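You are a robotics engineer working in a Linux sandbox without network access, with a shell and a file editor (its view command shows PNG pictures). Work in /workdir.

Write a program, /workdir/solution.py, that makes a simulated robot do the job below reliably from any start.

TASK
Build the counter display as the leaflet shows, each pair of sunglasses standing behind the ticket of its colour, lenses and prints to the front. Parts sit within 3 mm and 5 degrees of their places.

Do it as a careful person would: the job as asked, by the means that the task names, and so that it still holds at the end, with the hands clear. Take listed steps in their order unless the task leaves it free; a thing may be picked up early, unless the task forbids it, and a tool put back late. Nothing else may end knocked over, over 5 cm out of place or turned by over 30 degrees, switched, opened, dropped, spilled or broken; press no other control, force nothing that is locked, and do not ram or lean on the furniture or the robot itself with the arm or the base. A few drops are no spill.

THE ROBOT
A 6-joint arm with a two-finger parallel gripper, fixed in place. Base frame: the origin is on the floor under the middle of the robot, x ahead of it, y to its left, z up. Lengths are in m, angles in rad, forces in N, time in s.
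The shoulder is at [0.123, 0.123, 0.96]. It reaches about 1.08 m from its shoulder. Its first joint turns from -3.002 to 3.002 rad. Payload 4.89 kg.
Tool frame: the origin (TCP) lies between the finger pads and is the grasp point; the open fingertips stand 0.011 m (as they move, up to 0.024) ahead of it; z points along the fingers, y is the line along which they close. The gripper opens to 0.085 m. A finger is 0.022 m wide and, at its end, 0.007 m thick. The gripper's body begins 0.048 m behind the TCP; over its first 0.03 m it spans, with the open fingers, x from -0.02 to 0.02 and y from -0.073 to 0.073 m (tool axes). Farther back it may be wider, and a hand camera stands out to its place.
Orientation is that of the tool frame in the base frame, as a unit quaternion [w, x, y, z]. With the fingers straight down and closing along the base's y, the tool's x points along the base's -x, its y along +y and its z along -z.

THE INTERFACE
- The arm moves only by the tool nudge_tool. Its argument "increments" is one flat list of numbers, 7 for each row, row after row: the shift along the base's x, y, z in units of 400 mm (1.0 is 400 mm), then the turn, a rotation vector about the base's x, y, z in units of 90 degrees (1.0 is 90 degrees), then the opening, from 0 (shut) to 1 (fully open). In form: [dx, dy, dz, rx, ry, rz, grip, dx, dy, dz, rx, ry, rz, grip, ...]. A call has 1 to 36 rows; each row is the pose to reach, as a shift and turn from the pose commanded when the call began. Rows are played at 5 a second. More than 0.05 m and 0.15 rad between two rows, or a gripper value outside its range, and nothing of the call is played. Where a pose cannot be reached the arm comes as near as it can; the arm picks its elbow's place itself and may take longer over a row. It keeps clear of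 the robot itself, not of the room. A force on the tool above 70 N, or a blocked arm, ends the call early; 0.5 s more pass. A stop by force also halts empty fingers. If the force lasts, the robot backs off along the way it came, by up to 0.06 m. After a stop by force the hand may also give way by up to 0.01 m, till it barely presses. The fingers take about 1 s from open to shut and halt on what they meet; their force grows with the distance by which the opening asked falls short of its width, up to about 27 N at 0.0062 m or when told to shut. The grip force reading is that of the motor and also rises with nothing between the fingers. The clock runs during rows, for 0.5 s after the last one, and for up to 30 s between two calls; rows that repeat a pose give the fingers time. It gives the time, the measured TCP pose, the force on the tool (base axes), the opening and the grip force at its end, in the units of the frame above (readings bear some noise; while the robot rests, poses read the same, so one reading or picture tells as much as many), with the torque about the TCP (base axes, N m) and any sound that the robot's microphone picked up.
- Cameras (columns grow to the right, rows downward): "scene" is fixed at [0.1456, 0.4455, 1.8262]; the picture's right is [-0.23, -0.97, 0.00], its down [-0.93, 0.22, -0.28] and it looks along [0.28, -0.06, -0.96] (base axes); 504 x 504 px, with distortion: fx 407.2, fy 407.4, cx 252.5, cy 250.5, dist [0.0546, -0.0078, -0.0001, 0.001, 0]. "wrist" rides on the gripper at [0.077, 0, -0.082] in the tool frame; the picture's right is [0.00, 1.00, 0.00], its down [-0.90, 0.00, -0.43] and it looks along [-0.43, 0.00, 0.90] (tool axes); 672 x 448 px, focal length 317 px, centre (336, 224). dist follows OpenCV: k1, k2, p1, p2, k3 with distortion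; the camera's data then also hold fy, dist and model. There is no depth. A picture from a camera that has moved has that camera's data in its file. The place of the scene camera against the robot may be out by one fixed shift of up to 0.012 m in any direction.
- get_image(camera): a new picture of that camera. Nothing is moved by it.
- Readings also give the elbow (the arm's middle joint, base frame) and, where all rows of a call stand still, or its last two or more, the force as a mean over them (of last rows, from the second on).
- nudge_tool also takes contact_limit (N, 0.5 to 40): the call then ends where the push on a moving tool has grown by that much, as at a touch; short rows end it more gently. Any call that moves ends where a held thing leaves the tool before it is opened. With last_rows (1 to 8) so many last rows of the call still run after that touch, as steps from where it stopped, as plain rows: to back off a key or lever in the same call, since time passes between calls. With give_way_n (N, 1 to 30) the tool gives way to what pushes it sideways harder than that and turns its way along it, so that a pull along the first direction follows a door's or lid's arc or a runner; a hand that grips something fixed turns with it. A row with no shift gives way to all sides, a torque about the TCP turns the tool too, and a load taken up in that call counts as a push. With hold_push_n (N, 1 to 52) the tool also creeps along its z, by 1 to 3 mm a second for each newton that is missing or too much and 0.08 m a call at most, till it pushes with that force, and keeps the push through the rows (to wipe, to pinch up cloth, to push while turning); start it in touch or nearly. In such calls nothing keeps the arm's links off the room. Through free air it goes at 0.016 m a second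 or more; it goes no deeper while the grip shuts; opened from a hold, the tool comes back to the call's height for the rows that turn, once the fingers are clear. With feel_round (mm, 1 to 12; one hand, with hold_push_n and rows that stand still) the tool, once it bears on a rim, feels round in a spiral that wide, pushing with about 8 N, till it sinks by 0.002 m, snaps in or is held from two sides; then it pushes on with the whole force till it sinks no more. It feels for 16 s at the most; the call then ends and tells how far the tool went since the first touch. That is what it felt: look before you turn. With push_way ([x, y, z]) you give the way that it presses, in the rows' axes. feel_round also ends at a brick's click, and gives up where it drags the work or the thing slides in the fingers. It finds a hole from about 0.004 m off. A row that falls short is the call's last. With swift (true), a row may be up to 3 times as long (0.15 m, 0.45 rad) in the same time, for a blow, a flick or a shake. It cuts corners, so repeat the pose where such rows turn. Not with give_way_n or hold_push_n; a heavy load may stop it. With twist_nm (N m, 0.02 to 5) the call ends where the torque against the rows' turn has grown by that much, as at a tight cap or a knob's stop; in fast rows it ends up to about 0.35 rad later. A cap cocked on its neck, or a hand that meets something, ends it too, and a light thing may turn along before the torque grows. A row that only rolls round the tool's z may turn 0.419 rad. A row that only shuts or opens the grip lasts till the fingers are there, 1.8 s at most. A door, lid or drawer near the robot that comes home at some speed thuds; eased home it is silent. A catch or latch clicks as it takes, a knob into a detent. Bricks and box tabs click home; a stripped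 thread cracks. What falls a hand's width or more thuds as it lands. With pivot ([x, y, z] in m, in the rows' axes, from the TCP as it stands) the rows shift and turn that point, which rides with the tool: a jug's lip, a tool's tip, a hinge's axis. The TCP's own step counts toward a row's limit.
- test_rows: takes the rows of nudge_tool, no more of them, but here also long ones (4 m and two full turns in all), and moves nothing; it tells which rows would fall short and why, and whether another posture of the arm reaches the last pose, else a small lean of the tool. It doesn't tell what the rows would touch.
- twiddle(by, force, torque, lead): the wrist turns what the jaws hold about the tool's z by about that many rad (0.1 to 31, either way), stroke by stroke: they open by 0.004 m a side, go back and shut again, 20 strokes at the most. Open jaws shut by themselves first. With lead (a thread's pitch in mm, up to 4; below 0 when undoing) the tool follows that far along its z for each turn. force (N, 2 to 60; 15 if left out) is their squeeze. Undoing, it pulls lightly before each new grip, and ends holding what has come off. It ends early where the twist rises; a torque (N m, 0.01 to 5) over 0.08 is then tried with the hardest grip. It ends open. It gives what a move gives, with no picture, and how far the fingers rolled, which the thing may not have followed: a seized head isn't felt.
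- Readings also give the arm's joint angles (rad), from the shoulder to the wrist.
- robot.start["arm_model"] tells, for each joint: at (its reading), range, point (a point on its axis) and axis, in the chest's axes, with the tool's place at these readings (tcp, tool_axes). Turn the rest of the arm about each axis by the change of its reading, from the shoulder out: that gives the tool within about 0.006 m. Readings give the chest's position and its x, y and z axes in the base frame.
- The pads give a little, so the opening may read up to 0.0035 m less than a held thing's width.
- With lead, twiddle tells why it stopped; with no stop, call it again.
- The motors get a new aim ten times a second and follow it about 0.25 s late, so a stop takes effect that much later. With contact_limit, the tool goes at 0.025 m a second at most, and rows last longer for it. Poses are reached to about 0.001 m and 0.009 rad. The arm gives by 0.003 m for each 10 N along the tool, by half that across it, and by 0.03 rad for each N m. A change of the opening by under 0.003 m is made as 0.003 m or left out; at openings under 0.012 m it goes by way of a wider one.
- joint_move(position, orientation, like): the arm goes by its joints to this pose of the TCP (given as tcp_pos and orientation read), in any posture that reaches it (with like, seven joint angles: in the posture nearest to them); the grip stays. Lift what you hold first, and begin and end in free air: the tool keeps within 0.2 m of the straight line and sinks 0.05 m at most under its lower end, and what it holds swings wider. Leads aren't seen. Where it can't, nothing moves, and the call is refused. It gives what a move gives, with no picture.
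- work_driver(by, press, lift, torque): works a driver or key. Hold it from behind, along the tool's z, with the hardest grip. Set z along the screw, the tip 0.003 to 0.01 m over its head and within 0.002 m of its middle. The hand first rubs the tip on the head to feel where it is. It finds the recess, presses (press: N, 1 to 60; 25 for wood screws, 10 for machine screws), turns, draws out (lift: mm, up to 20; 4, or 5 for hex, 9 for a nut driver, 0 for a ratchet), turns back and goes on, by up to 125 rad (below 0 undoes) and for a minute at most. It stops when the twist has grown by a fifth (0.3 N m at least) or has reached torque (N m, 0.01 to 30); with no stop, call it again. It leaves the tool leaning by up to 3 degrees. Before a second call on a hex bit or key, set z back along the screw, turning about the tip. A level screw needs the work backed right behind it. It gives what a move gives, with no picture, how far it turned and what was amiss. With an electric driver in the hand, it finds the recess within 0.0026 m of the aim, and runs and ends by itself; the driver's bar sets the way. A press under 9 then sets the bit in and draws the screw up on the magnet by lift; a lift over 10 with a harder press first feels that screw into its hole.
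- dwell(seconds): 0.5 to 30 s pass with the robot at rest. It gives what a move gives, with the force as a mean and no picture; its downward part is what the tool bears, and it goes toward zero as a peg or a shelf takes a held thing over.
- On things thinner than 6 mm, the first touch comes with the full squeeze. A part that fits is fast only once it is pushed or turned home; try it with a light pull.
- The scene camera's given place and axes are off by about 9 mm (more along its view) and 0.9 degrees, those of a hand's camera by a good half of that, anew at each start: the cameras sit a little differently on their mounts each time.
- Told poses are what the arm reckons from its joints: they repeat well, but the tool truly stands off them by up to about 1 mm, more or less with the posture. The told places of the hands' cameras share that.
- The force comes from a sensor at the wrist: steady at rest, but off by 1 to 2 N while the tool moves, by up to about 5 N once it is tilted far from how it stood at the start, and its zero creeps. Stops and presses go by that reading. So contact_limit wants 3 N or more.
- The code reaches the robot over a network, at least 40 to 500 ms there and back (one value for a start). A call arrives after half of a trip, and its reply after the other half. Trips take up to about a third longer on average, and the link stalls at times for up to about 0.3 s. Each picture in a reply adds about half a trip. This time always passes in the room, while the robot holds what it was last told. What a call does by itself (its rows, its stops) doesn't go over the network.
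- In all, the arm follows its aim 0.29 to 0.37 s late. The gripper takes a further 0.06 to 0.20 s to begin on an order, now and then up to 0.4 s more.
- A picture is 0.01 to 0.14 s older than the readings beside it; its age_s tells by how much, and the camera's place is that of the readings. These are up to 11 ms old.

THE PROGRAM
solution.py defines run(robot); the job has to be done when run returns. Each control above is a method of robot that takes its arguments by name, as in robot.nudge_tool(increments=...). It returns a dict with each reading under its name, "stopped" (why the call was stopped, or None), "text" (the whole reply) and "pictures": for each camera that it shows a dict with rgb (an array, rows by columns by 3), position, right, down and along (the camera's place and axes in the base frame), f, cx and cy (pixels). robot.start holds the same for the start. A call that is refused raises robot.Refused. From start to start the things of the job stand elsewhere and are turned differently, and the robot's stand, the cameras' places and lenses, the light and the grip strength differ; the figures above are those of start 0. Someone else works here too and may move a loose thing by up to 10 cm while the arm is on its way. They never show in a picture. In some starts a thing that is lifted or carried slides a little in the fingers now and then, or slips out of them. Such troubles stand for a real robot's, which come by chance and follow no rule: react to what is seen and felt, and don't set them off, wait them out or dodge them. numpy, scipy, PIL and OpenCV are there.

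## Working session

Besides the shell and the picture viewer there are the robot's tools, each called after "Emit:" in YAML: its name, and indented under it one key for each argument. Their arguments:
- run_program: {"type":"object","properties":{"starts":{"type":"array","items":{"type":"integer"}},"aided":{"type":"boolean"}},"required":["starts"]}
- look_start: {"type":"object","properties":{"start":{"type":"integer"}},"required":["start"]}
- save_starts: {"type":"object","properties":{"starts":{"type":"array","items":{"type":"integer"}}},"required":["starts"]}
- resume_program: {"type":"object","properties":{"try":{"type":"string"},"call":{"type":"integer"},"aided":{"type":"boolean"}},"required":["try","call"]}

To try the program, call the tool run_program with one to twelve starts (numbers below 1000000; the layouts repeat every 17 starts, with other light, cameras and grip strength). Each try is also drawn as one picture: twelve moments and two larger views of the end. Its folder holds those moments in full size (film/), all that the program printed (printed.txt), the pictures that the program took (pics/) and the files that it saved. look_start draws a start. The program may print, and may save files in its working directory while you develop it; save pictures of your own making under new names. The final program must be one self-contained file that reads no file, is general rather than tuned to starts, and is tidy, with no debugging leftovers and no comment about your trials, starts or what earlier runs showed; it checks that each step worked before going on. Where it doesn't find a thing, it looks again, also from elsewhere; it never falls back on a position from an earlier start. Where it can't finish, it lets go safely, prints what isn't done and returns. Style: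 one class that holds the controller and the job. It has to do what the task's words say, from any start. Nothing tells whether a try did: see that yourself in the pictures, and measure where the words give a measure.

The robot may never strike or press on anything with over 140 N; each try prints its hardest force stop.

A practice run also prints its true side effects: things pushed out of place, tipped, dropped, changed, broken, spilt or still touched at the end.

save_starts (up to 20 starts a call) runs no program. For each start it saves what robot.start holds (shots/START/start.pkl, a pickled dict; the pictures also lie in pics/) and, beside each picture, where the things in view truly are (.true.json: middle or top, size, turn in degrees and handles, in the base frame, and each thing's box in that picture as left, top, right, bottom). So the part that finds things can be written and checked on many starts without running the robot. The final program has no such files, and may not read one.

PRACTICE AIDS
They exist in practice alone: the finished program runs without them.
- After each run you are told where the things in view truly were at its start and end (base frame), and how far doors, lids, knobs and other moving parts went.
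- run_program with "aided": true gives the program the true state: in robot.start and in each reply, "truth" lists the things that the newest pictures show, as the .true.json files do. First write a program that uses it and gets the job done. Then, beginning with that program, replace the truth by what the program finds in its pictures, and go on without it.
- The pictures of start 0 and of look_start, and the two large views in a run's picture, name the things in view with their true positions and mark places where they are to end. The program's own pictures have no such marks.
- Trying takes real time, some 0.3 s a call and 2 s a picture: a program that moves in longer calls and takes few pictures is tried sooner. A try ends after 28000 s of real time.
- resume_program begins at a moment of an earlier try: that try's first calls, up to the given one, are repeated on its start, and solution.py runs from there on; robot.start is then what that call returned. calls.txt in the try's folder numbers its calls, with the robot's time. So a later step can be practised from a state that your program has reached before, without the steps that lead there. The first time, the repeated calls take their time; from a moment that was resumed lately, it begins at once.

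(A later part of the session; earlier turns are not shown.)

```bash
cd /workdir; cat part2.py
```

```text
class DisplayBuilder:
    """The arm's controller, its eyes and the job."""

    def __init__(self, robot):
        self.robot = robot
        self.eye = MOUNT.copy()
        self.table = TABLE_GUESS
        self.things, self.fixtures, self.seats = [], [], []
        self.base = self.held = self.grip = None
        self.opening = 85.0
        self.take_reading(robot.start)
        self.measure_arm(robot.start)

    # ------------------------------------------------------------ the arm

    def take_reading(self, reading):
        self.reading = reading
        self.tool = np.eye(4)
        self.tool[:3, :3] = Rotation.from_quat(np.roll(reading["orientation"], -1)).as_matrix()
        self.tool[:3, 3] = np.array(reading["tcp_pos"]) * 1000
        self.gap = reading["finger_gap"] * 1000
        self.force = np.array(reading["ft_force"])

    def measure_arm(self, start):
        model = start["arm_model"]
        p = np.array(model["point"] + [model["tcp"]]) * 1000
        side = np.array(model["axis"][1])
        flat = p - np.outer(p @ side, side)
        self.arm = Record(root=p[0] + np.array(start["chest position"]) * 1000, offset=(p[6] - p[0]) @ side,
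                          upper=np.linalg.norm(flat[3] - flat[1]), fore=np.linalg.norm(flat[4] - flat[3]),
                          wrist=np.linalg.norm(np.cross(p[7] - p[5], model["axis"][6])),
                          hand=(p[7] - p[5]) @ model["axis"][6], roll=model["range"][6][1] - 0.12)

    def bearing(self, T):
        return np.arctan2(T[..., 1, 3] - self.arm.root[1], T[..., 0, 3] - self.arm.root[0])

    def posture(self, T):
        """Where the joints stand for tool poses T, the reach to spare, and the last joint's angle."""
        arm, z = self.arm, T[..., :3, 2]
        hub = T[..., :3, 3] - arm.hand * z - arm.root
        q = np.arctan2(hub[..., 1], hub[..., 0]) - np.arcsin(np.minimum(arm.offset / np.hypot(hub[..., 0], hub[..., 1]), 1))
        side = np.stack([-np.sin(q), np.cos(q), 0 * q], -1)
        link = np.cross(z, side)
        link /= np.linalg.norm(link, axis=-1, keepdims=True)
        wrist = hub - arm.wrist * link - arm.offset * side
        span = np.linalg.norm(wrist, axis=-1, keepdims=True)
        ahead = np.minimum((span ** 2 + arm.upper ** 2 - arm.fore ** 2) / (2 * span), arm.upper)
        elbow = (wrist * ahead + np.cross(wrist, side) * np.sqrt(arm.upper ** 2 - ahead ** 2)) / span
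        back, bend = -T[..., :3, 0], wrist + arm.offset * side
        joints = [hub, hub - 25 * z, bend, bend - 25 * link, wrist, wrist - 20 * side]
        joints += [wrist + s * (elbow - wrist) for s in (0.2, 0.4, 0.6)]
        return Record(joints=np.stack(joints, -2) + arm.root, spare=arm.upper + arm.fore - 5 - span[..., 0],
                      roll=np.arctan2((np.cross(link, back) * z).sum(-1), (link * back).sum(-1)))

    def reaches(self, T, margin=0.0):
        posture = self.posture(T)
        return (posture.spare > margin) & (abs(posture.roll) < self.arm.roll)

    def within_reach(self, T):
        """The poses, each drawn in toward the robot as far as the arm needs."""
        T = np.array(T)
        for _ in range(6):
            inward = (self.arm.root - T[..., :3, 3]) * (1, 1, 0)
            inward /= np.linalg.norm(inward, axis=-1, keepdims=True)
            T[..., :3, 3] += inward * np.maximum(-self.posture(T).spare, 0)[..., None]
        return T

    def highest(self, T, extra):
        """The pose T, raised by as much of the extra height as the arm reaches."""
        poses = np.array([raised(T, more) for more in np.linspace(extra, 0, 10)])
        return poses[np.argmax(np.r_[self.reaches(poses[:-1], 2), True])]

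    def between(self, A, B, step=15.0):
        """Poses from A to B, with the wrist rolling the way that its joint allows."""
        ends = np.array([A, B])
        roll, bearing = self.posture(ends).roll, self.bearing(ends)
        level = [pose(yaw=-b) @ T @ turn("z", -r) for T, b, r in zip(ends, bearing, roll)]
        lean = rotvec(level[1] @ inv(level[0]))
        swing = np.linalg.norm(lean) + abs(roll[1] - roll[0] - bearing[1] + bearing[0])
        n = int(max(apart(A, B), 150 * swing) / step) + 1
        s = np.arange(1, n + 1)[:, None] / n
        spin = np.eye(6)[5]
        path = (twist(spin * (bearing[0] + s * (bearing[1] - bearing[0]))) @ twist(s * np.r_[0, 0, 0, lean]) @ level[0]
                @ twist(spin * (roll[0] + s * (roll[1] - roll[0]))))
        path[:, :3, 3] = A[:3, 3] + s * (B[:3, 3] - A[:3, 3])
        return path

    def paced(self, A, path, pace):
        """Rows from A along a path of close poses, so many mm each."""
        path = np.concatenate([[A], path])
        moves = np.c_[np.diff(path[:, :3, 3], axis=0), rotvec(path[1:] @ inv(path[:-1]))]
        cost = np.maximum(np.linalg.norm(moves[:, :3], axis=1), np.linalg.norm(moves[:, 3:], axis=1) / 0.003) / pace
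        clock = np.r_[0, np.cumsum(cost + 1e-9)]
        rows = []
        for t in np.linspace(0, clock[-1], int(clock[-1]) + 2)[1:]:
            i = min(np.searchsorted(clock, t), len(moves)) - 1
            part = moves[i] * (t - clock[i]) / (clock[i + 1] - clock[i])
            rows.append(twist(np.r_[0, 0, 0, part[3:]]) @ path[i])
            rows[-1][:3, 3] = path[i, :3, 3] + part[:3]
        return rows

    def play(self, poses, **options):
        """Plays the poses as rows; tells whether all of them ran."""
        origin = self.tool
        for first in range(0, len(poses), 36):
            chunk = np.array(poses[first:first + 36])
            rows = np.c_[(chunk[:, :3, 3] - origin[:3, 3]) / 400, rotvec(chunk @ inv(origin)) / (np.pi / 2),
                         np.full(len(chunk), np.clip(self.opening / 85, 0, 1))]
            try:
                self.take_reading(self.robot.nudge_tool(increments=rows.ravel().tolist(), **options))
            except self.robot.Refused as refusal:
                raise Setback(f"a move was refused: {refusal}")
            DBG.move(self, chunk[-1], options)
            if angle(self.tool, chunk[-1]) < 0.004:
                self.tool[:3, :3] = chunk[-1][:3, :3]
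            if self.held and (self.gap < max(0.15 * self.held.width, 1) or "left the tool" in (self.reading["stopped"] or "")):
                part, self.held = self.held, None
                behind = part.origin[:3, 3] - (self.tool @ self.grip)[:3, 3]
                part.T, part.astray = shifted(self.tool @ self.grip, behind * 70 / max(np.linalg.norm(behind), 140)), True
                raise Setback(f"the {part.form.name} left the fingers")
            if self.reading["stopped"] or "out of reach" in self.reading["text"]:
                return False
            origin = chunk[-1]
        return True

    def move(self, goal, pace=20.0, **options):
        """Goes straight to the goal."""
        rows = self.paced(self.tool, self.between(self.tool, goal), pace)
        return self.play(rows + rows[-1:] * 2, **options)

    def align(self, goal, **options):
        """Goes the last bit to the goal from one side, as the joints ignore the smallest steps; tells whether it met nothing."""
        beside = shifted(goal, pose(yaw=self.bearing(goal))[:3, :3] @ (-1, 3, 2))
        for _ in range(4):
            if not self.play(self.paced(self.tool, beside[None], 4.0) + [beside] + [goal] * 3, **options):
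                return False
            DBG("align", self.tool[:3, 3] - goal[:3, 3])
            if np.linalg.norm(self.tool[:2, 3] - goal[:2, 3]) < 0.35:
                break
        return True

    def set_opening(self, opening):
        self.opening = opening
        self.play([self.tool] * 3)

    def clearance(self, poses, gap, things, load=None):
        """How near the hand, the arm and a load come to the things and fixtures, at each of the poses."""
        boxes = [solids(t.T, t.form.boxes) for t in things] + self.fixtures
        B, b = (np.concatenate(part) for part in zip(*boxes))
        own = np.tile(np.eye(4), (len(poses), 9, 1, 1))
        own[..., :3, 3] = self.posture(poses).joints
        bodies = [(*solids(poses, hand_boxes(gap)), 0), (own, np.zeros((9, 3)), 48)]
        if load is not None:
            bodies += [(*solids(pose(z=sag) @ poses @ self.grip, load.form.boxes), 0) for sag in (0, -12)]
        least = np.full(len(poses), 60.0)
        for A, a, radius in bodies:
            lo, hi = A[..., :3, 3].reshape(-1, 3).min(0), A[..., :3, 3].reshape(-1, 3).max(0)
            extent = (abs(B[:, :3, :3]) @ b[..., None])[..., 0] + np.linalg.norm(a, axis=1).max() + radius + 30
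            near = ((B[:, :3, 3] + extent > lo) & (B[:, :3, 3] - extent < hi)).all(1)
            if near.any():
                least = np.minimum(least, gaps(A, a, B[near], b[near]).min(-1) - radius)
        return least

    def travel(self, goal, opening=None):
        """Goes to the goal on the lowest way that is free, and arrives with that opening."""
        start, goal, best = self.tool, self.within_reach(goal), None
        if opening is not None and self.clearance(start[None], opening, self.things)[0] > 10:
            self.opening = opening
        gap = self.gap if self.held else max(self.gap, self.opening)
        things = [t for t in self.things if t is not self.held]
        ends = np.array([start, goal])
        at_ends = self.clearance(ends, gap, things, self.held)
        for rise, pull in [(None, 0)] + sorted(itertools.product((0, 30, 70, 120, 180, 250), (0, 120, 240)), key=sum):
            stops = [start, goal]
            if rise is not None:
                tops = [raised(T, ends[:, 2, 3].max() + rise - T[2, 3]) for T in ends]
                drawn = [shifted(T, pose(yaw=self.bearing(T))[:3, 0] * -min(pull, max(self.radius(T) - 480, 0))) for T in tops]
                stops[1:1] = [tops[0], *drawn, tops[1]] if pull else tops
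            legs = [self.within_reach(self.between(A, B)) for A, B in zip(stops, stops[1:]) if apart(A, B) + angle(A, B) > 0.01]
            legs = legs or [goal[None]]
            path = np.concatenate(legs)
            away = [np.linalg.norm(path[:, :2, 3] - T[:2, 3], axis=1) + 100 * angle(path, T) for T in ends]
            needed = np.minimum(18, np.minimum(*(c - 1.5 + 0.25 * d for c, d in zip(at_ends, away))))
            margin = (self.clearance(path, gap, things, self.held) - needed).min()
            if best is None or margin > best[0]:
                best = margin, legs
            if margin >= 0:
                break
        DBG("travel", rise, pull, best[0], at_ends)
        if best[0] < -12:
            raise Setback("no free way was found")
        rows = [start]
        for leg in best[1]:
            rows += self.paced(rows[-1], leg, 35.0 if self.held else 45.0) + [leg[-1]]
        if not self.play(rows[1:] + rows[-1:]) and apart(self.tool, goal) > 10:
            raise Setback("the arm was stopped on its way")
        if opening not in (None, self.opening):
            self.set_opening(opening)

    def radius(self, T):
        return np.linalg.norm(T[:2, 3] - self.arm.root[:2])

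    def viewpoint(self, target, distance, heading, pitch=0.0, roll=0.0):
        """The tool pose from which the hand camera shows the target beside the fingers."""
        T = pose(*target, heading) @ turn("x", roll) @ turn("y", -pitch) @ DOWN
        return T @ inv(self.eye @ turn("x", 6 * DEG) @ pose(z=distance))

    def look(self, target, distance, heading=None, pitch=5 * DEG, roll=0.0):
        """Takes a picture of the target from about there, or from as near to there as is free and within reach."""
        heading = self.bearing(pose(*target)) if heading is None else heading
        options = sorted(itertools.product((0, 40, 80, 130, 190), (0, 10, 20, 30)), key=lambda o: o[0] + 5 * o[1])
        poses = np.array([self.viewpoint(target, distance + more, heading, pitch + lean * DEG, roll) for more, lean in options])
        drawn = self.within_reach(poses)
        room = self.clearance(drawn, 85, [t for t in self.things if t is not self.held], self.held)
        cost = np.arange(len(poses)) + 0.3 * apart(poses, drawn) + 5 * np.maximum(25 - room, 0)
        self.travel(drawn[np.argmin(cost)], None if self.held else 85.0)
        return self.picture()

    # ------------------------------------------------------------ the eyes

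    def picture(self, camera="wrist"):
        return self.make_view(self.robot.get_image(camera=camera)["pictures"][camera], camera == "wrist")

    def make_view(self, picture, on_hand):
        told = np.eye(4)
        told[:3, :3] = Rotation.from_matrix(np.array([picture[k] for k in ("right", "down", "along")]).T).as_matrix()
        told[:3, 3] = np.array(picture["position"]) * 1000
        rgb = picture["rgb"].astype(np.float32)
        view = Record(rgb=rgb, smooth=cv2.GaussianBlur(rgb, (0, 0), 0.6), f=picture["f"], dist=picture.get("dist"),
                      centre=np.array([picture["cx"], picture["cy"]]) - 0.5, slopes={}, tones={}, told=told, tool=None,
                      hand=hand_boxes(self.gap + 2 * bool(self.held))[:14])
        if on_hand:
            self.tool[:3, :3] = (told @ inv(MOUNT))[:3, :3]
            view.tool = self.tool.copy()
            if self.held:
                self.held.T = self.tool @ self.grip
        DBG.view(self, view)
        return view

    def camera(self, view):
        return view.told if view.tool is None else view.tool @ self.eye

    def project(self, view, T, P):
        """The pixels of points in the frame T, and which of them the picture shows past the fingers."""
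        C = apply(inv(self.camera(view)) @ T, P)
        uv = pixels(view, C)
        return uv, (C[..., 2] > 20) & in_picture(view, uv) & (sample(self.past_fingers(view), uv) > 0.9)

    def past_fingers(self, view):
        """A mask of the pixels that the fingers leave free."""
        if "free" not in view.tones:
            mask = view.tones["free"] = np.ones(view.rgb.shape[:2], np.float32)
            for lo, hi in view.hand[:10] + [[-1.5], [1.5]] if view.tool is not None else ():
                uv = pixels(view, apply(inv(self.eye), list(itertools.product(*zip(lo, hi)))))
                cv2.fillConvexPoly(mask, cv2.convexHull(np.clip(uv, -9999, 9999).astype(np.int32)), 0)
        return view.tones["free"]

    def tone(self, view, name):
        """How much each pixel looks like that material."""
        if name not in view.tones:
            tint = tints(view.smooth) - self.cast
            bare = (abs(tint[::3, ::3, :2]).max(2) < 0.04) & (abs(tint[::3, ::3, 2]) < 0.5)
            tint[..., 2] -= np.median(tint[::3, ::3, 2][bare]) if bare.sum() > 500 else 0
            lo, hi = np.transpose(TONES[name]).astype(np.float32)
            soft = 0.04 + 0.4 * np.minimum(abs(lo), abs(hi))
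            soft[2] = 0.19
            view.tones[name] = np.clip(np.minimum(tint - lo, hi - tint) / soft + 0.5, 0, 1).prod(2).astype(np.float32)
        return view.tones[name]

    def in_colour(self, view, colour):
        """The view with only that colour left in it."""
        if colour is None:
            return view
        image = np.repeat(self.tone(view, colour)[..., None] * 40 + 100, 3, axis=2)
        return Record(**dict(vars(view), rgb=image, smooth=image, slopes={}))

    def visible(self, view, form, T, others=()):
        """The edge points of a shape at T that a view shows, with their pixels and normals."""
        camera = self.camera(view)
        M = inv(camera) @ T
        P, D = outline(form, inv(M)[:3, 3])
        C = apply(M, P)
        uv = pixels(view, C)
        along = pixels(view, apply(M, P + D)) - uv
        length = np.linalg.norm(along, axis=1)
        ok = (C[:, 2] > 20) & in_picture(view, uv) & (length * C[:, 2] / view.f > 0.15)
        screens = [(T, form.screens, -0.25), (view.tool, view.hand, 1.5)]
        for U, boxes, margin in screens + [(thing.T, thing.form.boxes, 0.5) for thing in others]:
            back = inv(U)
            ok[ok] = ~hidden(apply(back, camera[:3, 3]), apply(back @ T, P[ok]), boxes, margin)
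        return Record(P=P[ok], uv=uv[ok], normal=along[ok, ::-1] * (-1, 1) / length[ok, None], length=length[ok])

    def search(self, form, T, views, spans, steps, others=(), about=None, probes=()):
        """The pose on a grid round T (shifts and turns in the frame 'about', else its own) that the edges bear out best.

        With probes, which are such shifts and turns, the edges that they would move count most.
        """
        about = T if about is None else about
        axes = [np.arange(-round(a / b), round(a / b) + 1) * b if a else [0] for a, b in zip(spans, steps)]
        poses = about @ twist(np.array(list(itertools.product(*axes)))) @ inv(about) @ T
        total, count = np.zeros(len(poses)), 0
        for view in views:
            edges = self.visible(view, form, T, others)
            if len(edges.P) < 5:
                continue
            worth = np.ones(len(edges.P))
            if len(probes):
                moved = [self.project(view, about @ twist(probe) @ inv(about) @ T, edges.P)[0] - edges.uv for probe in probes]
                worth = edges.length * np.clip(abs((moved * edges.normal).sum(-1)).max(0) / 2, 0.1, 1)
            P, normal, worth = (a[::len(a) // 160 + 1] for a in (edges.P, edges.normal, worth))
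            M = (inv(self.camera(view)) @ poses).astype(np.float32)
            C = P.astype(np.float32) @ M[:, :3, :3].transpose(0, 2, 1) + M[:, None, :3, 3]
            blur = float(np.clip(round(0.9 * steps[0] * view.f / np.median(C[0, :, 2])) / 2, 1, 6))
            weights = np.c_[normal[:, 0] ** 2, 2 * normal[:, 0] * normal[:, 1], normal[:, 1] ** 2].astype(np.float32)
            S = sample(slopes(view, blur), pixels(view, C))
            across = np.maximum((S * weights).sum(-1), 0)
            strength = np.sqrt(np.maximum(2 * across - S[..., 0] - S[..., 2], 0))
            total += (strength / (strength + 0.08)) @ worth
            count += worth.sum()
        return (poses[np.argmax(total)], total.max() / count) if count else (T, 0.0)

    def adjust(self, sightings, sigma, reaches=(3, 2, 2, 1.5)):
        """Fits x, of spread sigma, so that shapes lie on the pictures' edges.

        A sighting holds a view, a shape, the shape's pose in that camera's frame as a function of x,
        and the things that may hide it.
        """
        sigma = np.add(sigma, 1e-6)
        x = np.zeros(len(sigma))
        for reach in reaches:
            rows = []
            for view, form, place, others in sightings:
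                edges = self.visible(view, form, self.camera(view) @ place(x), others)
                if len(edges.P):
                    offset, strength = edge_offsets(view, edges.uv, edges.normal, reach)
                    nudged = np.array([place(x + e) for e in np.diag(sigma * 1e-3)])
                    moved = pixels(view, edges.P @ nudged[:, :3, :3].transpose(0, 2, 1) + nudged[:, None, :3, 3]) - edges.uv
                    rows.append(np.c_[-offset, ramp(strength, 0.02, 0.1), (moved * edges.normal).sum(2).T / 1e-3])
            if not rows:
                return Record(x=x, good=0.0, count=0, spread=sigma)
            rows = np.vstack(rows)
            r, trust, J, u = rows[:, 0], rows[:, 1], rows[:, 2:], np.zeros(len(x))
            for _ in range(4):
                w = trust / (1 + ((r + J @ u) / (0.3 * reach)) ** 2) ** 2
                H = (J.T * w) @ J + np.eye(len(x))
                u = -np.linalg.solve(H, J.T @ (w * r) + x / sigma)
            x, r = x + u * sigma, r + J @ u
        return Record(x=x, good=np.mean((abs(r) < 0.47 * reach) & (trust > 0.2)), count=len(r),
                      spread=np.sqrt(np.diag(inv(H))) * sigma)

    def fit(self, form, T, views, sigma, others=(), about=None, log=True):
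        """The pose near T, within the spreads sigma in the frame 'about' or its own, that fits the views' edges."""
        about = T if about is None else about
        rest = inv(about) @ T
        scale = np.clip(0.8 * views[-1].f / apart(self.camera(views[-1]), T @ pose(z=form.size[2])), 1, 1.6)
        result = self.adjust([(view, form, lambda x, M=inv(self.camera(view)) @ about: M @ twist(x) @ rest, others)
                              for view in views], sigma, np.array([3, 2, 2, 1.5]) * scale)
        result.T = about @ twist(result.x) @ rest
        log and DBG.fit(self, form, result, views, others)
        return result

    def fit_free(self, thing, T, views, scales=(1, 1)):
        """Fits a thing in all six freedoms, beginning at T with steps of so many mm."""
        form, others, half = thing.form, self.around(thing), pose(z=thing.form.size[2] / 2)
        plain = [self.in_colour(view, thing.colour) for view in views]
        steps = np.r_[1, 1, 1, [2 / np.hypot(*np.delete(form.size, k)) for k in range(3)]]
        spans = np.minimum(5 * steps, (3, 3, 3, 0.2, 0.2, 0.2))
        for scale, freedoms in itertools.product(scales, ((0, 2, 4), (1, 2, 3), (0, 1, 5))):
            T = self.search(form, T, plain, scale * spans * np.isin(range(6), freedoms), scale * steps, others, T @ half)[0]
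        return self.weigh(thing, self.fit(form, T, views, steps, others, T @ half), views)

    def weigh(self, thing, seen, views):
        """Adds to a fit how well the views bear it out, and spoils it where the thing's colour is missing."""
        form, others = thing.form, self.around(thing)
        plain = [self.in_colour(view, thing.colour) for view in views if thing.colour]
        seen.worth = self.search(form, seen.T, views + plain, (0,) * 6, (1,) * 6, others)[1]
        if thing.colour:
            core = np.array([0, 0, form.size[2] / 2])
            inside = [core + (self.visible(v, form, seen.T, others).P - core) * (0.7 if form is TICKET else 1) for v in views]
            shown = [sample(self.tone(v, thing.colour), self.project(v, seen.T, P)[0]) for v, P in zip(views, inside)]
            seen.cover = max(tone.sum() / (len(tone) + 10) for tone in shown)
            if seen.cover < 0.2:
                seen.good = seen.worth = 0.0
        return seen

    def fit_colour(self, colour, T, views, span):
        """The pose near T on the table at which the views show most of a pair of sunglasses in its colour."""
        points, x = GLASSES.P[GLASSES.R > 0], np.zeros(3)

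        def at(x):
            return pose(x[0], x[1], 0, x[2] / 60) @ pose(yaw=yaw_of(T), z=T[2, 3]) @ tumble

        tumble, spot = inv(pose(*T[:3, 3], yaw_of(T))) @ T, pose(*T[:2, 3])
        for blur in (3.0, 1.5):
            shown = []
            for view in views:
                M, ok = inv(self.camera(view)) @ spot, self.project(view, spot @ at(x), points)[1]
                if ok.sum() > 20:
                    width = blur * view.f / np.median(apply(M @ at(x), points[ok])[:, 2])
                    shown.append((view, M, points[ok], cv2.GaussianBlur(self.tone(view, colour), (0, 0), width)))
            if not shown:
                return T, 0.0

            def cover(x):
                return np.concatenate([sample(image, pixels(v, apply(M @ at(x), P))) for v, M, P, image in shown]).mean()

            x = minimize(lambda x: 0.002 * x @ x / span ** 2 - cover(x), x, method="L-BFGS-B", options=dict(eps=0.1, maxiter=25)).x
        return spot @ at(x), cover(x)

    def plan_map(self, views, images, frame, size, cell):
        """The views' images laid onto the level plane of a frame, and averaged."""
        X, Y = np.meshgrid(*[np.arange(-s / 2, s / 2, cell) for s in size])
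        P = apply(frame, np.stack([X, Y, 0 * X], -1).reshape(-1, 3))
        total, weight = np.zeros(len(P), np.float32), np.zeros(len(P), np.float32)
        for view, image in zip(views, images):
            eye = self.camera(view)[:3, 3]
            uv, ok = self.project(view, np.eye(4), P)
            w = ((eye[2] - frame[2, 3]) / np.linalg.norm(P[ok] - eye, axis=1)) ** 4
            total[ok] += w * sample(image, uv[ok])
            weight[ok] += w
        return (total / np.maximum(weight, 0.02)).reshape(X.shape)

    def bars(self, form, views, images, frame, size, count):
        """Poses and scores of the places on the table, within a rectangle, that look most like a shape from above."""
        cell = 2.0 if form.bar[0] < 50 else 4.0
        frame = pose(*frame[:2, 3], self.table, yaw_of(frame))
        found = find_bars(self.plan_map(views, images, raised(frame, form.level), size, cell), cell, *form.bar, count)
        return [(frame @ pose(c * cell - size[0] / 2, r * cell - size[1] / 2, 0, yaw), score) for c, r, yaw, score in found]

    def best_views(self, views, form, T, count=3):
        """The views that show most of a thing, and from closest."""
        def worth(view):
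            return self.project(view, T, form.P[::5])[1].mean() ** 2 / apart(self.camera(view), T)
        return sorted(views, key=worth)[-count:]

    def refine(self, form, T, views, colour=None, others=(), span=8.0):
        """Fits a thing that rests near T, whichever way round it is turned."""
        about = middle(form, T)
        flips = [T, about @ pose(yaw=np.pi) @ inv(about) @ T] if form.sided or not stands(T) else [T]
        if form is GLASSES:
            flips = [U for U, cover in (self.fit_colour(colour, U, views, span) for U in flips) if cover > 0.25]
            if not flips:
                return Record(T=T, good=0.0, count=0)
            span = 4.0
        radius = extent(form, inv(about) @ T)[1, 0]
        spans, steps = (span, span, 0, 0, 0, min(span / radius, np.pi / 4)), (2, 2, 1, 1, 1, min(2 / radius, 0.15))
        found = [self.search(form, U, views, spans, steps, others, middle(form, U))[0] for U in flips]
        return max((self.fit(form, U, views, (3, 3, 0.5, 0.002, 0.002, 3 / radius), others, middle(form, U)) for U in found),
                   key=lambda seen: seen.good)

    def find(self, form, views, frame, size, count, colour=None, others=()):
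        """Up to so many things of one form that stand on the table within a rectangle, the surest first."""
        found = []
        for T, score in self.bars(form, views, [self.tone(v, colour or form.tone) for v in views], frame, size, count + 8):
            if score > 0.15 and len(found) < count + 2 and not any(overlap(form, T, other) for other in others):
                seen = self.refine(form, T, self.best_views(views, form, T), colour, others)
                if self.convincing(form, seen):
                    found.append(thing_at(form, seen.T, colour, worth=seen.good * score))
        kept = []
        for thing in sorted(found, key=lambda thing: -thing.worth):
            if not any(overlap(form, thing.T, other) for other in kept):
                kept.append(thing)
        return kept[:count]

    @staticmethod
    def convincing(form, seen):
        return seen.count >= 20 and seen.good > (0.38 if form is GLASSES else 0.45)

    def lettered(self, thing, view):
        """How strongly upright strokes show on the long face of a thing that the view sees, at what height, and whether that is its front."""
        front = apply(inv(thing.T), self.camera(view)[:3, 3])[1] < 0
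        half, low, high = thing.form.lettering
        X, Z = np.meshgrid(np.arange(-half, half, 0.5), np.arange(max(low, thing.sunk - 1), high, 0.5))
        uv, ok = self.project(view, thing.T, np.stack([X, 0 * X + thing.form.size[1] * (0.5 - front), Z], -1))
        if ok.all(0).sum() < 20:
            return Record(contrast=0.0, height=high, front=front)
        face = cv2.GaussianBlur(np.log(sample(view.smooth, uv)[:, ok.all(0)] + 30), (0, 0), 1.0)
        up, along = (np.linalg.norm(slope, axis=2) for slope in np.gradient(face, axis=(0, 1)))
        rows = np.convolve(np.maximum(along - 0.2 * up, 0).mean(1), np.ones(6) / 6, "valid")
        DBG("lettering", thing.form.name, thing.colour, 1000 * rows.max(), Z[rows.argmax() + 3, 0], front)
        return Record(contrast=rows.max(), height=Z[rows.argmax() + 3, 0], front=front)
```

```bash
cd /workdir; sed -n 1,450p part3.py
```

```text
    # ------------------------------------------------------------ taking stock

    def spot_base(self, view, frame, size):
        """The base's rough pose, from the colour of its wood."""
        tint = tints(view.smooth)
        usual = np.median(tint[tint[..., 2] > np.percentile(tint[..., 2], 60)], axis=0)
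        wood = ramp(tint[..., 0] - usual[0], 0.08, 0.25) * ramp(tint[..., 2] - usual[2], -1.8, -1.4)
        return self.bars(BASE, [view], [wood.astype(np.float32)], frame, size, 1)[0][0]

    def calibrate(self, scene):
        """Looks at the base from several sides and finds its pose, the table's colour and the hand camera's true mount."""
        rough = self.spot_base(scene, pose(600, 300), (1200, 1800))
        heading = yaw_of(rough) + np.sign(rough[:2, 1] @ (rough[:2, 3] - self.arm.root[:2])) * np.pi / 2
        self.fixtures = [solids(pose(*rough[:3, 3], heading - np.pi / 2), np.array([block(2000, 700, -50, 150)]))]
        views, sightings = [], []
        for swing, pitch, roll, distance in ((0, -5, 0, 340), (-90, -5, 0, 330), (-30, -5, 30, 300), (0, 30, 0, 300),
                                             (30, -5, -30, 300), (90, -5, 0, 330), (0, 0, 0, 270)):
            view = self.look(apply(rough, (0, 0, 22)), distance, heading + swing * DEG, pitch * DEG, roll * DEG)
            if not views:
                rough = self.spot_base(view, rough, (600, 450))
            tries = [self.search(BASE, rough @ pose(yaw=flip), [view], (20, 20, 24, 0, 0, 3 * DEG), (4, 4, 8, 1, 1, 1.5 * DEG))
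                     for flip in ((0,) if views else (0, np.pi))]
            tries = [self.search(BASE, T, [view], (4, 4, 6, 0, 0, DEG), (1, 1, 2, 1, 1, 0.5 * DEG)) for T, _ in tries]
            seen = self.fit(BASE, max(tries, key=lambda t: t[1])[0], [view], (5, 5, 5, 0.02, 0.02, 0.02))
            view.slopes.clear()
            if seen.good > 0.55:
                views.append(view)
                sightings.append(inv(self.camera(view)) @ seen.T)
                rough = pose(*seen.T[:3, 3], yaw_of(seen.T))
        if len(views) < 5:
            raise Setback("the base was not found")

        def misses(x):
            return np.concatenate([(pixels(v, apply(inv(v.tool @ self.eye @ twist(x[4:])) @ rough @ pose(*x[:4]), BASE.P[::20]))
                                    - pixels(v, apply(M, BASE.P[::20]))).ravel() for v, M in zip(views, sightings)])

        x = least_squares(misses, np.zeros(10), x_scale=(5, 5, 5, 0.02, 5, 5, 5, 0.01, 0.01, 0.01), loss="soft_l1").x
        self.eye = self.eye @ twist(x[4:])
        self.base = thing_at(BASE, rough @ pose(*x[:4]))
        self.table, self.heading, self.things = self.base.T[2, 3], heading, [self.base]
        around = np.array([a + s * np.subtract(b, a) for a, b in rim(400, 224, 0) for s in np.linspace(0, 1, 30)])
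        shown = [(view, *self.project(view, self.base.T, around)) for view in views]
        self.cast = np.median(np.vstack([tints(sample(view.smooth, uv[ok])) for view, uv, ok in shown]), axis=0)
        return views

    def fit_mount(self, things, views):
        """Refines the hand camera's mount, the table's height and the poses of things that rest on it, all at once."""
        def rest(x, i):
            return things[i].T @ pose(x[7 + 3 * i], x[8 + 3 * i], x[6], x[9 + 3 * i])

        for thing in things:
            thing.T = pose(*thing.T[:2, 3], self.table, yaw_of(thing.T))
        x = self.adjust([(view, thing.form, lambda x, v=view, i=i: inv(v.tool @ self.eye @ twist(x[:6])) @ rest(x, i), ())
                         for view in views for i, thing in enumerate(things)],
                        (5, 5, 5, 0.01, 0.01, 0.01, 3) + (5, 5, 0.02) * len(things), (5, 4, 3, 2, 1.5)).x
        self.eye, self.table = self.eye @ twist(x[:6]), self.table + x[6]
        for i, thing in enumerate(things):
            thing.T = rest(x, i)

    def read_leaflet(self, bench):
        """Finds the leaflet's plan; gives its pose and the colour that it shows over each post."""
        for across in (130, 20, 240, -100, -220):
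            view = self.look(apply(bench, (across, 195, 45)), 310, self.heading, 30 * DEG)
            tries = [T if T[:2, 0] @ bench[:2, 0] > 0 else T @ pose(yaw=np.pi) for T, _ in
                     self.bars(PLAN, [view], [self.tone(view, "wood")], bench @ pose(across, 230), (500, 220), 4)]
            T, score = max((self.search(PLAN, T, [view], (16, 20, 0, 0, 0, 0.2), (2, 2, 1, 1, 1, 0.03)) for T in tries),
                           key=lambda t: t[1])
            seen = self.fit(PLAN, T, [view], (3, 3, 1, 0.02, 0.005, 0.03))
            if seen.good > 0.7 and seen.count > 0.6 * len(PLAN.P):
                break
        else:
            raise Setback("the leaflet's plan was not found")
        view = self.look(apply(seen.T, (0, 0, 45)), 220, yaw_of(seen.T) + np.pi / 2, 35 * DEG)
        T = self.fit(PLAN, seen.T, [view], (3, 3, 1, 0.02, 0.005, 0.03)).T @ SHEET
        spots = [(x, y) for y in (-56, 16) for x in (-85, 85)]
        patch = np.array([(x, y, 0) for x in range(-70, 71, 2) for y in range(-12, 13, 2)])
        tint = np.array([tints(sample(view.smooth, self.project(view, T, (patch + (*spot, 0)) * PLAN_SCALE)[0]))[:, :2].mean(0)
                         for spot in spots])
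        hue = dict(zip(COLOURS, np.array([(0.9, 0.45), (0.2, -1), (-0.4, 0.9), (-0.85, -0.5)])))
        order = max(itertools.permutations(COLOURS), key=lambda names: sum(t @ hue[n] for t, n in zip(tint, names)))
        DBG("plan", order, tint - tint.mean(0))
        return T, dict(zip(spots, order))

    def fill_racks(self, views):
        """Finds the parts that stand in the racks, the surest first."""
        tries = []
        for rack in [t for t in self.things if t.form in RACKS]:
            for at, forms in RACKS[rack.form]:
                for form in forms:
                    part = thing_at(form, rack.T @ at, None, rack, slot=at, sunk=rack.form.size[2] - at[2, 3])
                    near = self.best_views(views, form, part.T)
                    if form is TICKET:
                        strip = [(x, y, 20) for x in range(-14, 15, 2) for y in range(-3, 4)]
                        shown = [(v, *self.project(v, part.T, strip)) for v in near]
                        part.colour = max(COLOURS, key=lambda c: sum(sample(self.tone(v, c), uv)[ok].sum() for v, uv, ok in shown))
                    tries.append((self.fit_seated(part, near), part))
        for seen, part in sorted(tries, key=lambda pair: -pair[0].good):
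            wanted = any(form is part.form and colour == part.colour for form, colour, _ in self.missing())
            vacant = not any(t.on is part.on and t.slot is part.slot for t in self.things)
            DBG("rack", part.form.name, seen.good, wanted and vacant)
            if wanted and vacant and (seen.good > 0.35 or part.form is MIRROR):
                part.T, part.home = seen.T, (part.on, part.slot, part.sunk)
                self.things.append(part)

    def fit_seated(self, part, views):
        """Fits a part that stands in a hole or slot, where it may lean."""
        form, others, T = part.form, self.around(part), part.on.T @ part.slot
        about = T @ pose(z=4)
        spans, steps, sigma = form.play
        for scale in (1, 0.4):
            T = self.search(form, T, [self.in_colour(view, part.colour) for view in views], np.multiply(spans, scale),
                            np.multiply(steps, 0.5 + scale / 2), others, about)[0]
        return self.weigh(part, self.fit(form, T, views, sigma, others, about), views)

    def around(self, thing):
        return [t for t in self.things if t is not thing and apart(t.T, thing.T) < 330]

    def missing(self):
        wanted = [(POST_RACK, None, 1), (TICKET_RACK, None, 1), (STAND, None, 1), (HEADER, None, 1), (CRADLE, None, 4),
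                  *((GLASSES, colour, 1) for colour in COLOURS), (UPRIGHT, None, 2), (TALL_POST, None, 2), (MIRROR, None, 1),
                  *((TICKET, colour, 1) for colour in COLOURS), (SHORT_POST, None, 2)]
        counts = [(form, colour, n - sum(t.form is form and t.colour == colour for t in self.things)) for form, colour, n in wanted]
        return [entry for entry in counts if entry[2] > 0]

    def take_stock(self):
        """Calibrates the camera, reads the leaflet and finds every part."""
        scene = self.make_view(self.robot.start["pictures"]["scene"], False)
        self.move(raised(self.tool, max(0, self.table + 290 - self.tool[2, 3])))
        try:
            views = self.calibrate(scene)
        except Setback:
            self.travel(pose(380, -150, self.table + 320) @ DOWN)
            views = self.calibrate(self.picture("scene"))
        bench = pose(*self.base.T[:3, 3], self.heading - np.pi / 2)
        self.fixtures = [solids(bench, np.array([block(2000, 700, -50, 0), block(700, 330, 0, 215, 560, -100),
                                                 block(700, 700, 0, 190, -560, 0), block(700, 370, 0, 215, 560, 200)]))]
        sheet, colours = self.read_leaflet(bench)
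        self.fixtures.append(solids(sheet, LEAFLET))
        stations = ((-400, 80, 20), (-420, -150, 20), (-130, -190, 0), (130, -190, 0), (330, -150, 0), (520, -130, -20), (420, 70, -20))
        for shift, pitch in ((0, 5), (90, 20), (-70, -10)):
            views += [self.look(apply(bench, (u + shift * np.sign(u), v, 20)), 400, self.heading + swing * DEG, pitch * DEG)
                      for u, v, swing in stations]
            for stage in ((POST_RACK, TICKET_RACK, STAND, HEADER, CRADLE), (GLASSES, SHORT_POST)):
                for form, colour, count in self.missing():
                    if form in stage:
                        self.things += self.find(form, views, bench @ pose(0, -20), (1300, 720), count, colour, self.things)
                if STAND in stage:
                    self.fit_mount([t for t in self.things if t.form in (BASE, POST_RACK, TICKET_RACK, HEADER, CRADLE)], views)
                    self.fill_racks(views)
                for view in views:
                    view.slopes.clear()
            if not self.missing():
                break
        else:
            raise Setback("not found: " + ", ".join(f"{colour or ''} {form.name}".strip() for form, colour, _ in self.missing()))
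        taken = np.vstack([apply(inv(bench) @ t.T, t.form.P)[:, :2] for t in self.things])
        self.bench = Record(T=bench, low=taken.min(0), high=taken.max(0))
        top = raised(bench, self.table - bench[2, 3])
        beside = np.array([block(400, 800, 0, 220, self.bench.high[0] + 290), block(400, 800, 0, 120, self.bench.low[0] - 320)])
        self.fixtures = [solids(top @ pose(y=-400), EDGE.boxes), solids(top, beside), solids(sheet, LEAFLET)]
        self.list_seats(colours)
        DBG("stock", [(t.form.name, t.colour, (inv(bench) @ t.T)[:2, 3].round()) for t in self.things])

    def list_seats(self, colours):
        """The seats in the leaflet's order.

        Each tells its step, its part, the seats beneath it, its pose on the base, how deep the part goes in,
        and how far in front of it the hand stops to see it.
        """
        def seat(step, form, on, at, depth, aside, colour=None):
            self.seats.append(Record(step=step, form=form, on=on, at=at, depth=depth, aside=aside, colour=colour, part=None))
            return self.seats[-1]

        uprights = [seat(1, UPRIGHT, [], pose(x, 74, 6), 16, 0) for x in (-75, 75)]
        mirror = seat(2, MIRROR, uprights, pose(0, 74, 22), 150, 22)
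        seat(3, HEADER, uprights + [mirror], pose(0, 74, 162), 10, 45)
        posts = {(x, y): seat(4, form, [], pose(x, y, 6), 16, 0)
                 for form, y in ((TALL_POST, 16), (SHORT_POST, -56)) for x in (-85, 85)}
        cradles = {spot: seat(5 + (spot[1] > 0), CRADLE, [posts[spot]], posts[spot].at @ pose(0, -6, posts[spot].form.boxes[0, 1, 2]),
                              10, 55) for spot in colours}
        for spot, cradle in cradles.items():
            seat(7, TICKET, [cradle], cradle.at @ pose(0, -19.5, 15), 7, 22, colours[spot])
        for spot, cradle in cradles.items():
            seat(8, GLASSES, [cradle], cradle.at @ pose(0, 6, 16), 6, 0, colours[spot])

    # ------------------------------------------------------------ keeping track

    def shift(self, thing, T):
        """Notes a thing's new pose; what stands on it goes along."""
        change = T @ inv(thing.T)
        for other in self.things:
            if other is thing or other.on is thing:
                other.T = change @ other.T

    def locate(self, thing, views, trust=True):
        """Finds a thing that stands on the table again, also if it was moved; tells whether it is in sight."""
        others = self.around(thing)
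        seen = self.refine(thing.form, thing.T, views, thing.colour, others, 4.0)
        if self.convincing(thing.form, seen):
            if trust or apart(seen.T, thing.T) > 4:
                self.shift(thing, seen.T)
            return True
        found = self.find(thing.form, views, thing.T, np.add(thing.form.bar[0], (260, 260)), 1, thing.colour,
                          [t for t in others if t.on is not thing])
        DBG("moved?", thing.form.name, thing.colour, seen.good, seen.count, [apart(f.T, thing.T) for f in found])
        for match in found:
            turned = not thing.form.sided and match.T[:2, 0] @ thing.T[:2, 0] < 0
            self.shift(thing, match.T @ pose(yaw=np.pi * turned))
        return bool(found)

    def sight(self, part):
        """Looks at a part and its neighbours, until the part is found."""
        carrier = part.on or part
        for distance, swing, pitch in ((230, 0, 5), (340, 0, 5), (330, -50, 15), (330, 50, -10)):
            top = apply(part.T, (0, 0, 0.7 * part.form.size[2]))
            view = self.look(top, distance, self.bearing(part.T) + swing * DEG, pitch * DEG)
            found = self.locate(carrier, [view])
            for other in self.things:
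                if not (other.on or other.astray or other is carrier) and self.project(view, other.T, other.form.P)[1].mean() > 0.8:
                    self.locate(other, [view], trust=False)
            if found and part.on:
                seen = self.fit_seated(part, [view])
                found = self.convincing(part.form, seen) or part.form is MIRROR
                part.T = seen.T if found else part.T
            if found:
                return
        part.astray = True
        raise Setback(f"the {part.form.name} was not found")

    def slot_places(self, part, seat, views):
        """Fits of a part in or over its seat and its rack's slot, where they are near."""
        spot, fits = part.T, []
        for on, at, depth in [(self.base, seat.at, seat.depth)] + [part.home] * bool(part.home):
            if np.linalg.norm((on.T @ at - spot)[:2, 3]) < 120:
                self.locate(on, views)
                part.T, part.on, part.slot = on.T @ at, on, at
                seated = self.fit_placed(part, views) if on is self.base else self.fit_seated(part, views)
                seated.worth += 0.08
                loose = [self.fit_free(part, raised(seated.T, h), views) for h in np.arange(0, depth + 1, 4) if part.form is not MIRROR]
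                fits += [Record(**vars(seen), place=(on, at, depth)) for seen in [seated] + loose]
        part.T, part.on = spot, None
        return fits

    def resting_places(self, part, views):
        """Fits of a part wherever the views hint that it stands, lies or leans, on the table or on another thing."""
        form, others, hints = part.form, [t for t in self.things if t is not part], []
        floors = {0} | {2 * round((apply(t.T, t.form.P)[:, 2].max() - self.table) / 2)
                        for t in others if t.form in (BASE, CRADLE, *RACKS) and apart(t.T, part.T) < 400}
        boxes = [np.concatenate(p) for p in zip(*(solids(t.T, t.form.boxes) for t in others if t.form is not GLASSES), *self.fixtures)]
        smooth = [1 / (1 + np.sqrt(slopes(view, 1.0)[..., ::2].sum(2)) / 0.04) - 1 for view in views]
        for R, height in itertools.product([np.eye(4), *form.falls], floors):
            low, high = extent(form, R)
            length, width, top = high - low
            looks = [(smooth, (length - 5, width - 5, 5), top)] * (form.tone != "metal" and not part.colour)
            if part.colour or form.tone:
                toned = [self.tone(view, part.colour or form.tone) for view in views]
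                looks.append((toned, form.bar, form.level) if stands(R) else (toned, (length, width, 10), 0.7 * top))
            for images, bar, level in looks:
                poses = [T @ pose(*-(low + high)[:2] / 2, height - low[2]) @ R for T, score in
                         self.bars(Record(bar=bar, level=level + height), views, images, part.T, (440, 440), 12) if score > 0.1]
                hints += [T for T in poses if gaps(*solids(T, form.boxes), *boxes).min() > -10 and
                          (height == 0 or gaps(*solids(raised(T, -4), form.boxes), *boxes).min() < 0)][:2 if height else 4]
        fits = sorted((self.weigh(part, self.refine(form, T, views, part.colour, others), views) for T in hints), key=lambda seen: -seen.worth)
        leaning = [self.fit_free(part, seen.T, views, (3, 2, 1, 1)) for seen in fits[:3] if seen.count]
        for seen in fits:
            seen.worth += 0.05
        return [Record(**vars(seen), place=(None, None, 0)) for seen in fits + leaning
                if gaps(*solids(seen.T, form.boxes), *boxes).min() > -7 and extent(form, seen.T)[0, 2] > self.table - 4
                and self.shows_its_material(part, seen.T, views)]

    def shows_its_material(self, part, T, views):
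        """Whether a cradle shows white on top unless it is upside down; other parts look alike from all sides."""
        if part.form is not CRADLE or abs(T[2, 2]) < 0.7:
            return True
        face = [(x, y, 11 + 11 * np.sign(T[2, 2])) for x in range(-70, 71, 10) for y in (-10, 0, 10)]
        white = max(sample(self.tone(view, "white"), self.project(view, T, face)[0]).mean() for view in views)
        return (white > 0.3) == stands(T)

    def recover(self, part, seat):
        """Searches for a part that has slipped or sits askew, from where it was last known to be over the whole table.

        A find counts only when views aimed at it bear it out.
        """
        form, slot_top = part.form, (self.base.T @ seat.at)[:3, 3]
        spots = [middle(form, T)[:3, 3] for T in (part.T, part.origin)]
        spots += [apply(self.bench.T, (x, y, 0)) for x in (0, -330, 330) for y in (-180, 30)]
        for spot in spots:
            spot[2] = (slot_top[2] if np.linalg.norm((slot_top - spot)[:2]) < 120 else self.table) + form.size[2] / 2
        self.move(self.highest(self.tool, 25))
        visited = []
        while spots and len(visited) < 14:
            spot = spots.pop(0)
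            if any(np.linalg.norm(spot - other) < 45 for other in visited):
                continue
            visited.append(spot)
            part.T = pose(*spot[:2], self.table, yaw_of(self.bench.T))
            views = [self.look(spot, distance, None, pitch * DEG, roll * DEG)
                     for distance, pitch, roll in ((320, 5, 0), (230, 15, 25), (230, 15, -25))]
            fits = self.slot_places(part, seat, views)
            if not any(seen.good > 0.75 and seen.worth > 0.5 for seen in fits):
                fits += self.resting_places(part, views)
            fits = sorted((seen for seen in fits if self.convincing(form, seen)), key=lambda seen: -seen.worth)
            DBG("NOTE recover", *[(seen.good, seen.worth, seen.count, seen.place[0] and seen.place[0].form.name, middle(form, seen.T)[:3, 3] - spot, seen.T[2, :3].round(1)) for seen in fits[:3]])
            for seen in fits[:1]:
                if np.linalg.norm(middle(form, seen.T)[:3, 3] - spot) > 50:
                    spots.insert(0, middle(form, seen.T)[:3, 3])
                elif seen.worth > 0.4 and (seen.good > 0.55 or form is GLASSES):
                    part.T, (part.on, part.slot, part.sunk) = seen.T, seen.place
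                    part.astray = not part.on and not (seen.T[2, 2] > 0.999 and seen.T[2, 3] < self.table + 3)
                    return
        self.things.remove(part)
        raise Setback(f"the {form.name} was not found again")

    def read_front(self, part):
        """Turns a part's own frame so that its print is on the front, and the right way up."""
        frame = middle(part.form, part.T)
        heading = yaw_of(frame) + np.sign(frame[:2, 1] @ (frame[:2, 3] - self.arm.root[:2])) * np.pi / 2
        faces = (self.lettered(part, self.look(frame[:3, 3], 190, heading - np.pi / 2, 0.0, roll * DEG)) for roll in (38, -38))
        face = next(faces)
        if face.contrast < 0.03:
            other = next(faces)
            if face.contrast < max(other.contrast * (other.front != face.front), 0.014):
                face = Record(front=not face.front, height=other.height if other.contrast > 0.014 else part.form.size[2])
        flip = pose(yaw=0 if face.front else np.pi)
        if part.form is TICKET and face.height < 11 and not part.on:
            flip = flip @ pose(z=24) @ turn("y", np.pi)
        part.T = part.T @ flip
        if part.on:
            part.slot = part.slot @ flip

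    # ------------------------------------------------------------ handling

    @staticmethod
    def grasps(form):
        """Each way to hold a part: its cost, the tool's pose in the part's frame, and the width between the jaws."""
        found = []
        for yaw, x, y, z, past, cost in form.grips:
            width = form.size[0 if yaw else 1] - 2 * abs(y)
            for tilt, flip in itertools.product(range(-56, 57, 8), (0, 180)):
                G = (pose(x, y, z, (yaw + flip) * DEG) @ turn("y", tilt * DEG) @ DOWN @ pose(z=past - fingertip(width)))
                if gaps(*solids(G, hand_boxes(width)[6:]), *solids(np.eye(4), form.boxes)).min() > 0.5:
                    found.append((cost + abs(tilt) / 8 + (tilt / 30) ** 2, G, width))
        return sorted(found, key=lambda grasp: grasp[0])

    @staticmethod
    def slant_grasps(form):
        """The same for a fallen part: across one of its edges, or for sunglasses by the temples from behind."""
        if form is GLASSES:
            return [(abs(x) / 4 + abs(tilt) / 8, pose(x, 3, 33.5) @ inv(ON_FACE) @ pose(yaw=flip * DEG) @ turn("y", tilt * DEG) @ DOWN
                     @ pose(z=7 - fingertip(6)), 6.0) for x in (0, -8, 8) for tilt in (0, -16, 16) for flip in (0, 180)]
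        found, centre, half = [], form.boxes[0].mean(0), (form.boxes[0, 1] - form.boxes[0, 0]) / 2
        for (i, j, k), si, sj, flip, tilt, deep, short in itertools.product(
                itertools.permutations(range(3)), (1, -1), (1, -1), (1, -1), (34 * DEG, 42 * DEG), (9, 18, 40),
                (0.1, 1.5) if form is TICKET else (1.5, 5)):
            if half[k] < 30:
                u, v, y = np.eye(3)[[i, j, k]] * np.c_[[si, sj, flip]]
                z, G = -u * np.cos(tilt) - v * np.sin(tilt), np.eye(4)
                tip = (centre + u * max(half[i] - deep, short + 11 * np.sin(tilt) - half[i])
                       + v * max(half[j] - deep, short + 11 * np.cos(tilt) - half[j]))
                G[:3] = np.c_[np.cross(y, z), y, z, tip - z * fingertip(2 * half[k])]
                if gaps(*solids(G, hand_boxes(2 * half[k])[6:]), *solids(np.eye(4), form.boxes)).min() > 0.5:
                    found.append((short / 2 + (deep != 18), G, 2 * half[k]))
        return found

    def approach_cost(self, T, gap, part, supports, lift):
        """What it costs to come down onto the tool pose T and rise from it; infinite where that can't be done."""
        ends = np.array([T, raised(T, lift)])
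        if not self.reaches(ends).all():
            return np.inf
        way = self.within_reach([raised(T, dz) for dz in (0, 8, 20, 35, 50, 70, 90, 120)])
        room = self.clearance(way, gap, [t for t in self.things if t is not part and t not in supports]).min()
        if supports:
            boxes = [np.concatenate(p) for p in zip(*(solids(t.T, t.form.boxes) for t in supports))]
            room = min(room, gaps(*solids(T, hand_boxes(gap)), *boxes).min() + 4)
        spare = self.posture(ends).spare.min()
        tips = apply(T, [(x, y, fingertip(gap)) for x in (-11, 11) for y in (-gap / 2, gap / 2)])
        return np.inf if room < 1.5 or tips[:, 2].min() < self.table - 0.5 else 40 / room + 0.1 * max(25 - spare, 0)

    def plan_grasp(self, part, seat, jaws=None):
        """The best grasp for taking a part from where it is to its seat, or None."""
        best = None
        goals = [self.base.T @ seat.at @ pose(yaw=2 * np.pi * k / part.form.turns) for k in range(part.form.turns)]
        lift = 30 + (part.sunk if part.on else 0)
        for cost, G, width in self.grasps(part.form):
            if best and cost + 1.4 > best.cost:
                break
            if not self.reaches(part.T @ G) or jaws is not None and G[:3, 1] @ jaws < 0.5:
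                continue
            cost += 4 * sum(np.allclose(G, other) for other in part.failed)
            supports = [self.base] + [s.part for s in seat.on if s.form is CRADLE and s.part]
            placing, k = min((self.approach_cost(goal @ G, width + 7, part, supports, seat.depth + 8), k)
                             for k, goal in enumerate(goals))
            if best and cost + placing > best.cost or np.isinf(placing):
                continue
            for slack, toll in ((22, 0), (14, 1), (8, 3)):
                total = cost + placing + toll + self.approach_cost(part.T @ G, width + slack, part, [part.on] if part.on else [], lift)
                if np.isfinite(total) and (best is None or total < best.cost):
                    best = Record(cost=total, G=G, width=width, opening=width + slack, lift=lift,
                                  turn=pose(yaw=2 * np.pi * k / part.form.turns))
        return best

    def fit_close(self, part, views):
        """Corrects a part's pose by a picture from just above it. A ticket is taken as upright in its rack's slot."""
        form, others = part.form, self.around(part)
        if part.on and part.on.form is TICKET_RACK:
            seen = self.fit(TICKET_RACK, part.on.T, views, (1.5, 1.5, 0.3, 0, 0, 0.01), self.around(part.on))
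            self.shift(part.on, seen.T)
            found = self.convincing(TICKET_RACK, seen) and self.fit_seated(part, views).cover > 0.2
            seen.T = seen.T @ part.slot
        else:
            about = middle(form, part.T)
            length = 2 * extent(form, inv(about) @ part.T)[1, 0]
            step = min(2 / length, 0.1)
            sigma = (1.2, 1.2, 0.3, 0.004, 0.004, 0.02) if part.on else (2, 2, 0.3, 0, 0, 4 / length)
            starts = [part.T]
            if form is not MIRROR:
                starts.append(self.search(form, part.T, views, (3, 3, 0, 0, 0, 2 * step), (0.6, 0.6, 1, 1, 1, step), others, about)[0])
            seen = max((self.weigh(part, self.fit(form, T, views, sigma, others, about), views) for T in starts), key=lambda t: t.worth)
            found = self.convincing(form, seen) or form is MIRROR
        DBG("pregrasp", seen.good, seen.count, (inv(part.T) @ seen.T)[:3, 3], np.degrees(rotvec(inv(part.T) @ seen.T)))
        if not found:
            raise Setback(f"the {form.name} is no longer where it was")
        part.T = seen.T

    def close_on(self, part, grasp):
        """Comes down round a part and shuts the fingers on it."""
        form = part.form
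        DBG("grasp", grasp.cost, grasp.G[:3, 3], np.degrees(np.arccos(-grasp.G[2, 2])), grasp.opening)
        above = self.headroom(part, part.T @ grasp.G, grasp.opening) + 22
        self.travel(raised(part.T @ grasp.G, above), grasp.opening)
        self.fit_close(part, [self.picture()])
        T = part.T @ grasp.G
        self.move(self.within_reach(raised(T, above - 14)), 8.0)
        if self.move(T, 4.0, contact_limit=8) or apart(self.tool, T) < 2:
            self.set_opening(0)
            DBG("gripped", self.gap, grasp.width, self.force, (inv(T) @ self.tool)[:3, 3])
            if max(grasp.width - 5, 0.6 * grasp.width - 1) < self.gap < grasp.width + 3:
                self.take_hold(part, grasp)
                return
            self.set_opening(grasp.opening)
        part.failed.append(grasp.G)
        self.move(self.within_reach(raised(T, above)), 8.0)
        raise Setback(f"the fingers did not get hold of the {form.name}")

    def take_hold(self, part, grasp):
        """Notes how a part sits in the fingers that have just shut on it; they square it up between them."""
        miss = inv(self.tool) @ part.T @ grasp.G
        self.grip = twist(np.r_[miss[:3, 3], rotvec(miss)] * (1, 0, 1, 0, 1, 0)) @ inv(grasp.G)
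        self.held, part.width = part, grasp.width
        view, others = self.picture(), self.around(part)
```

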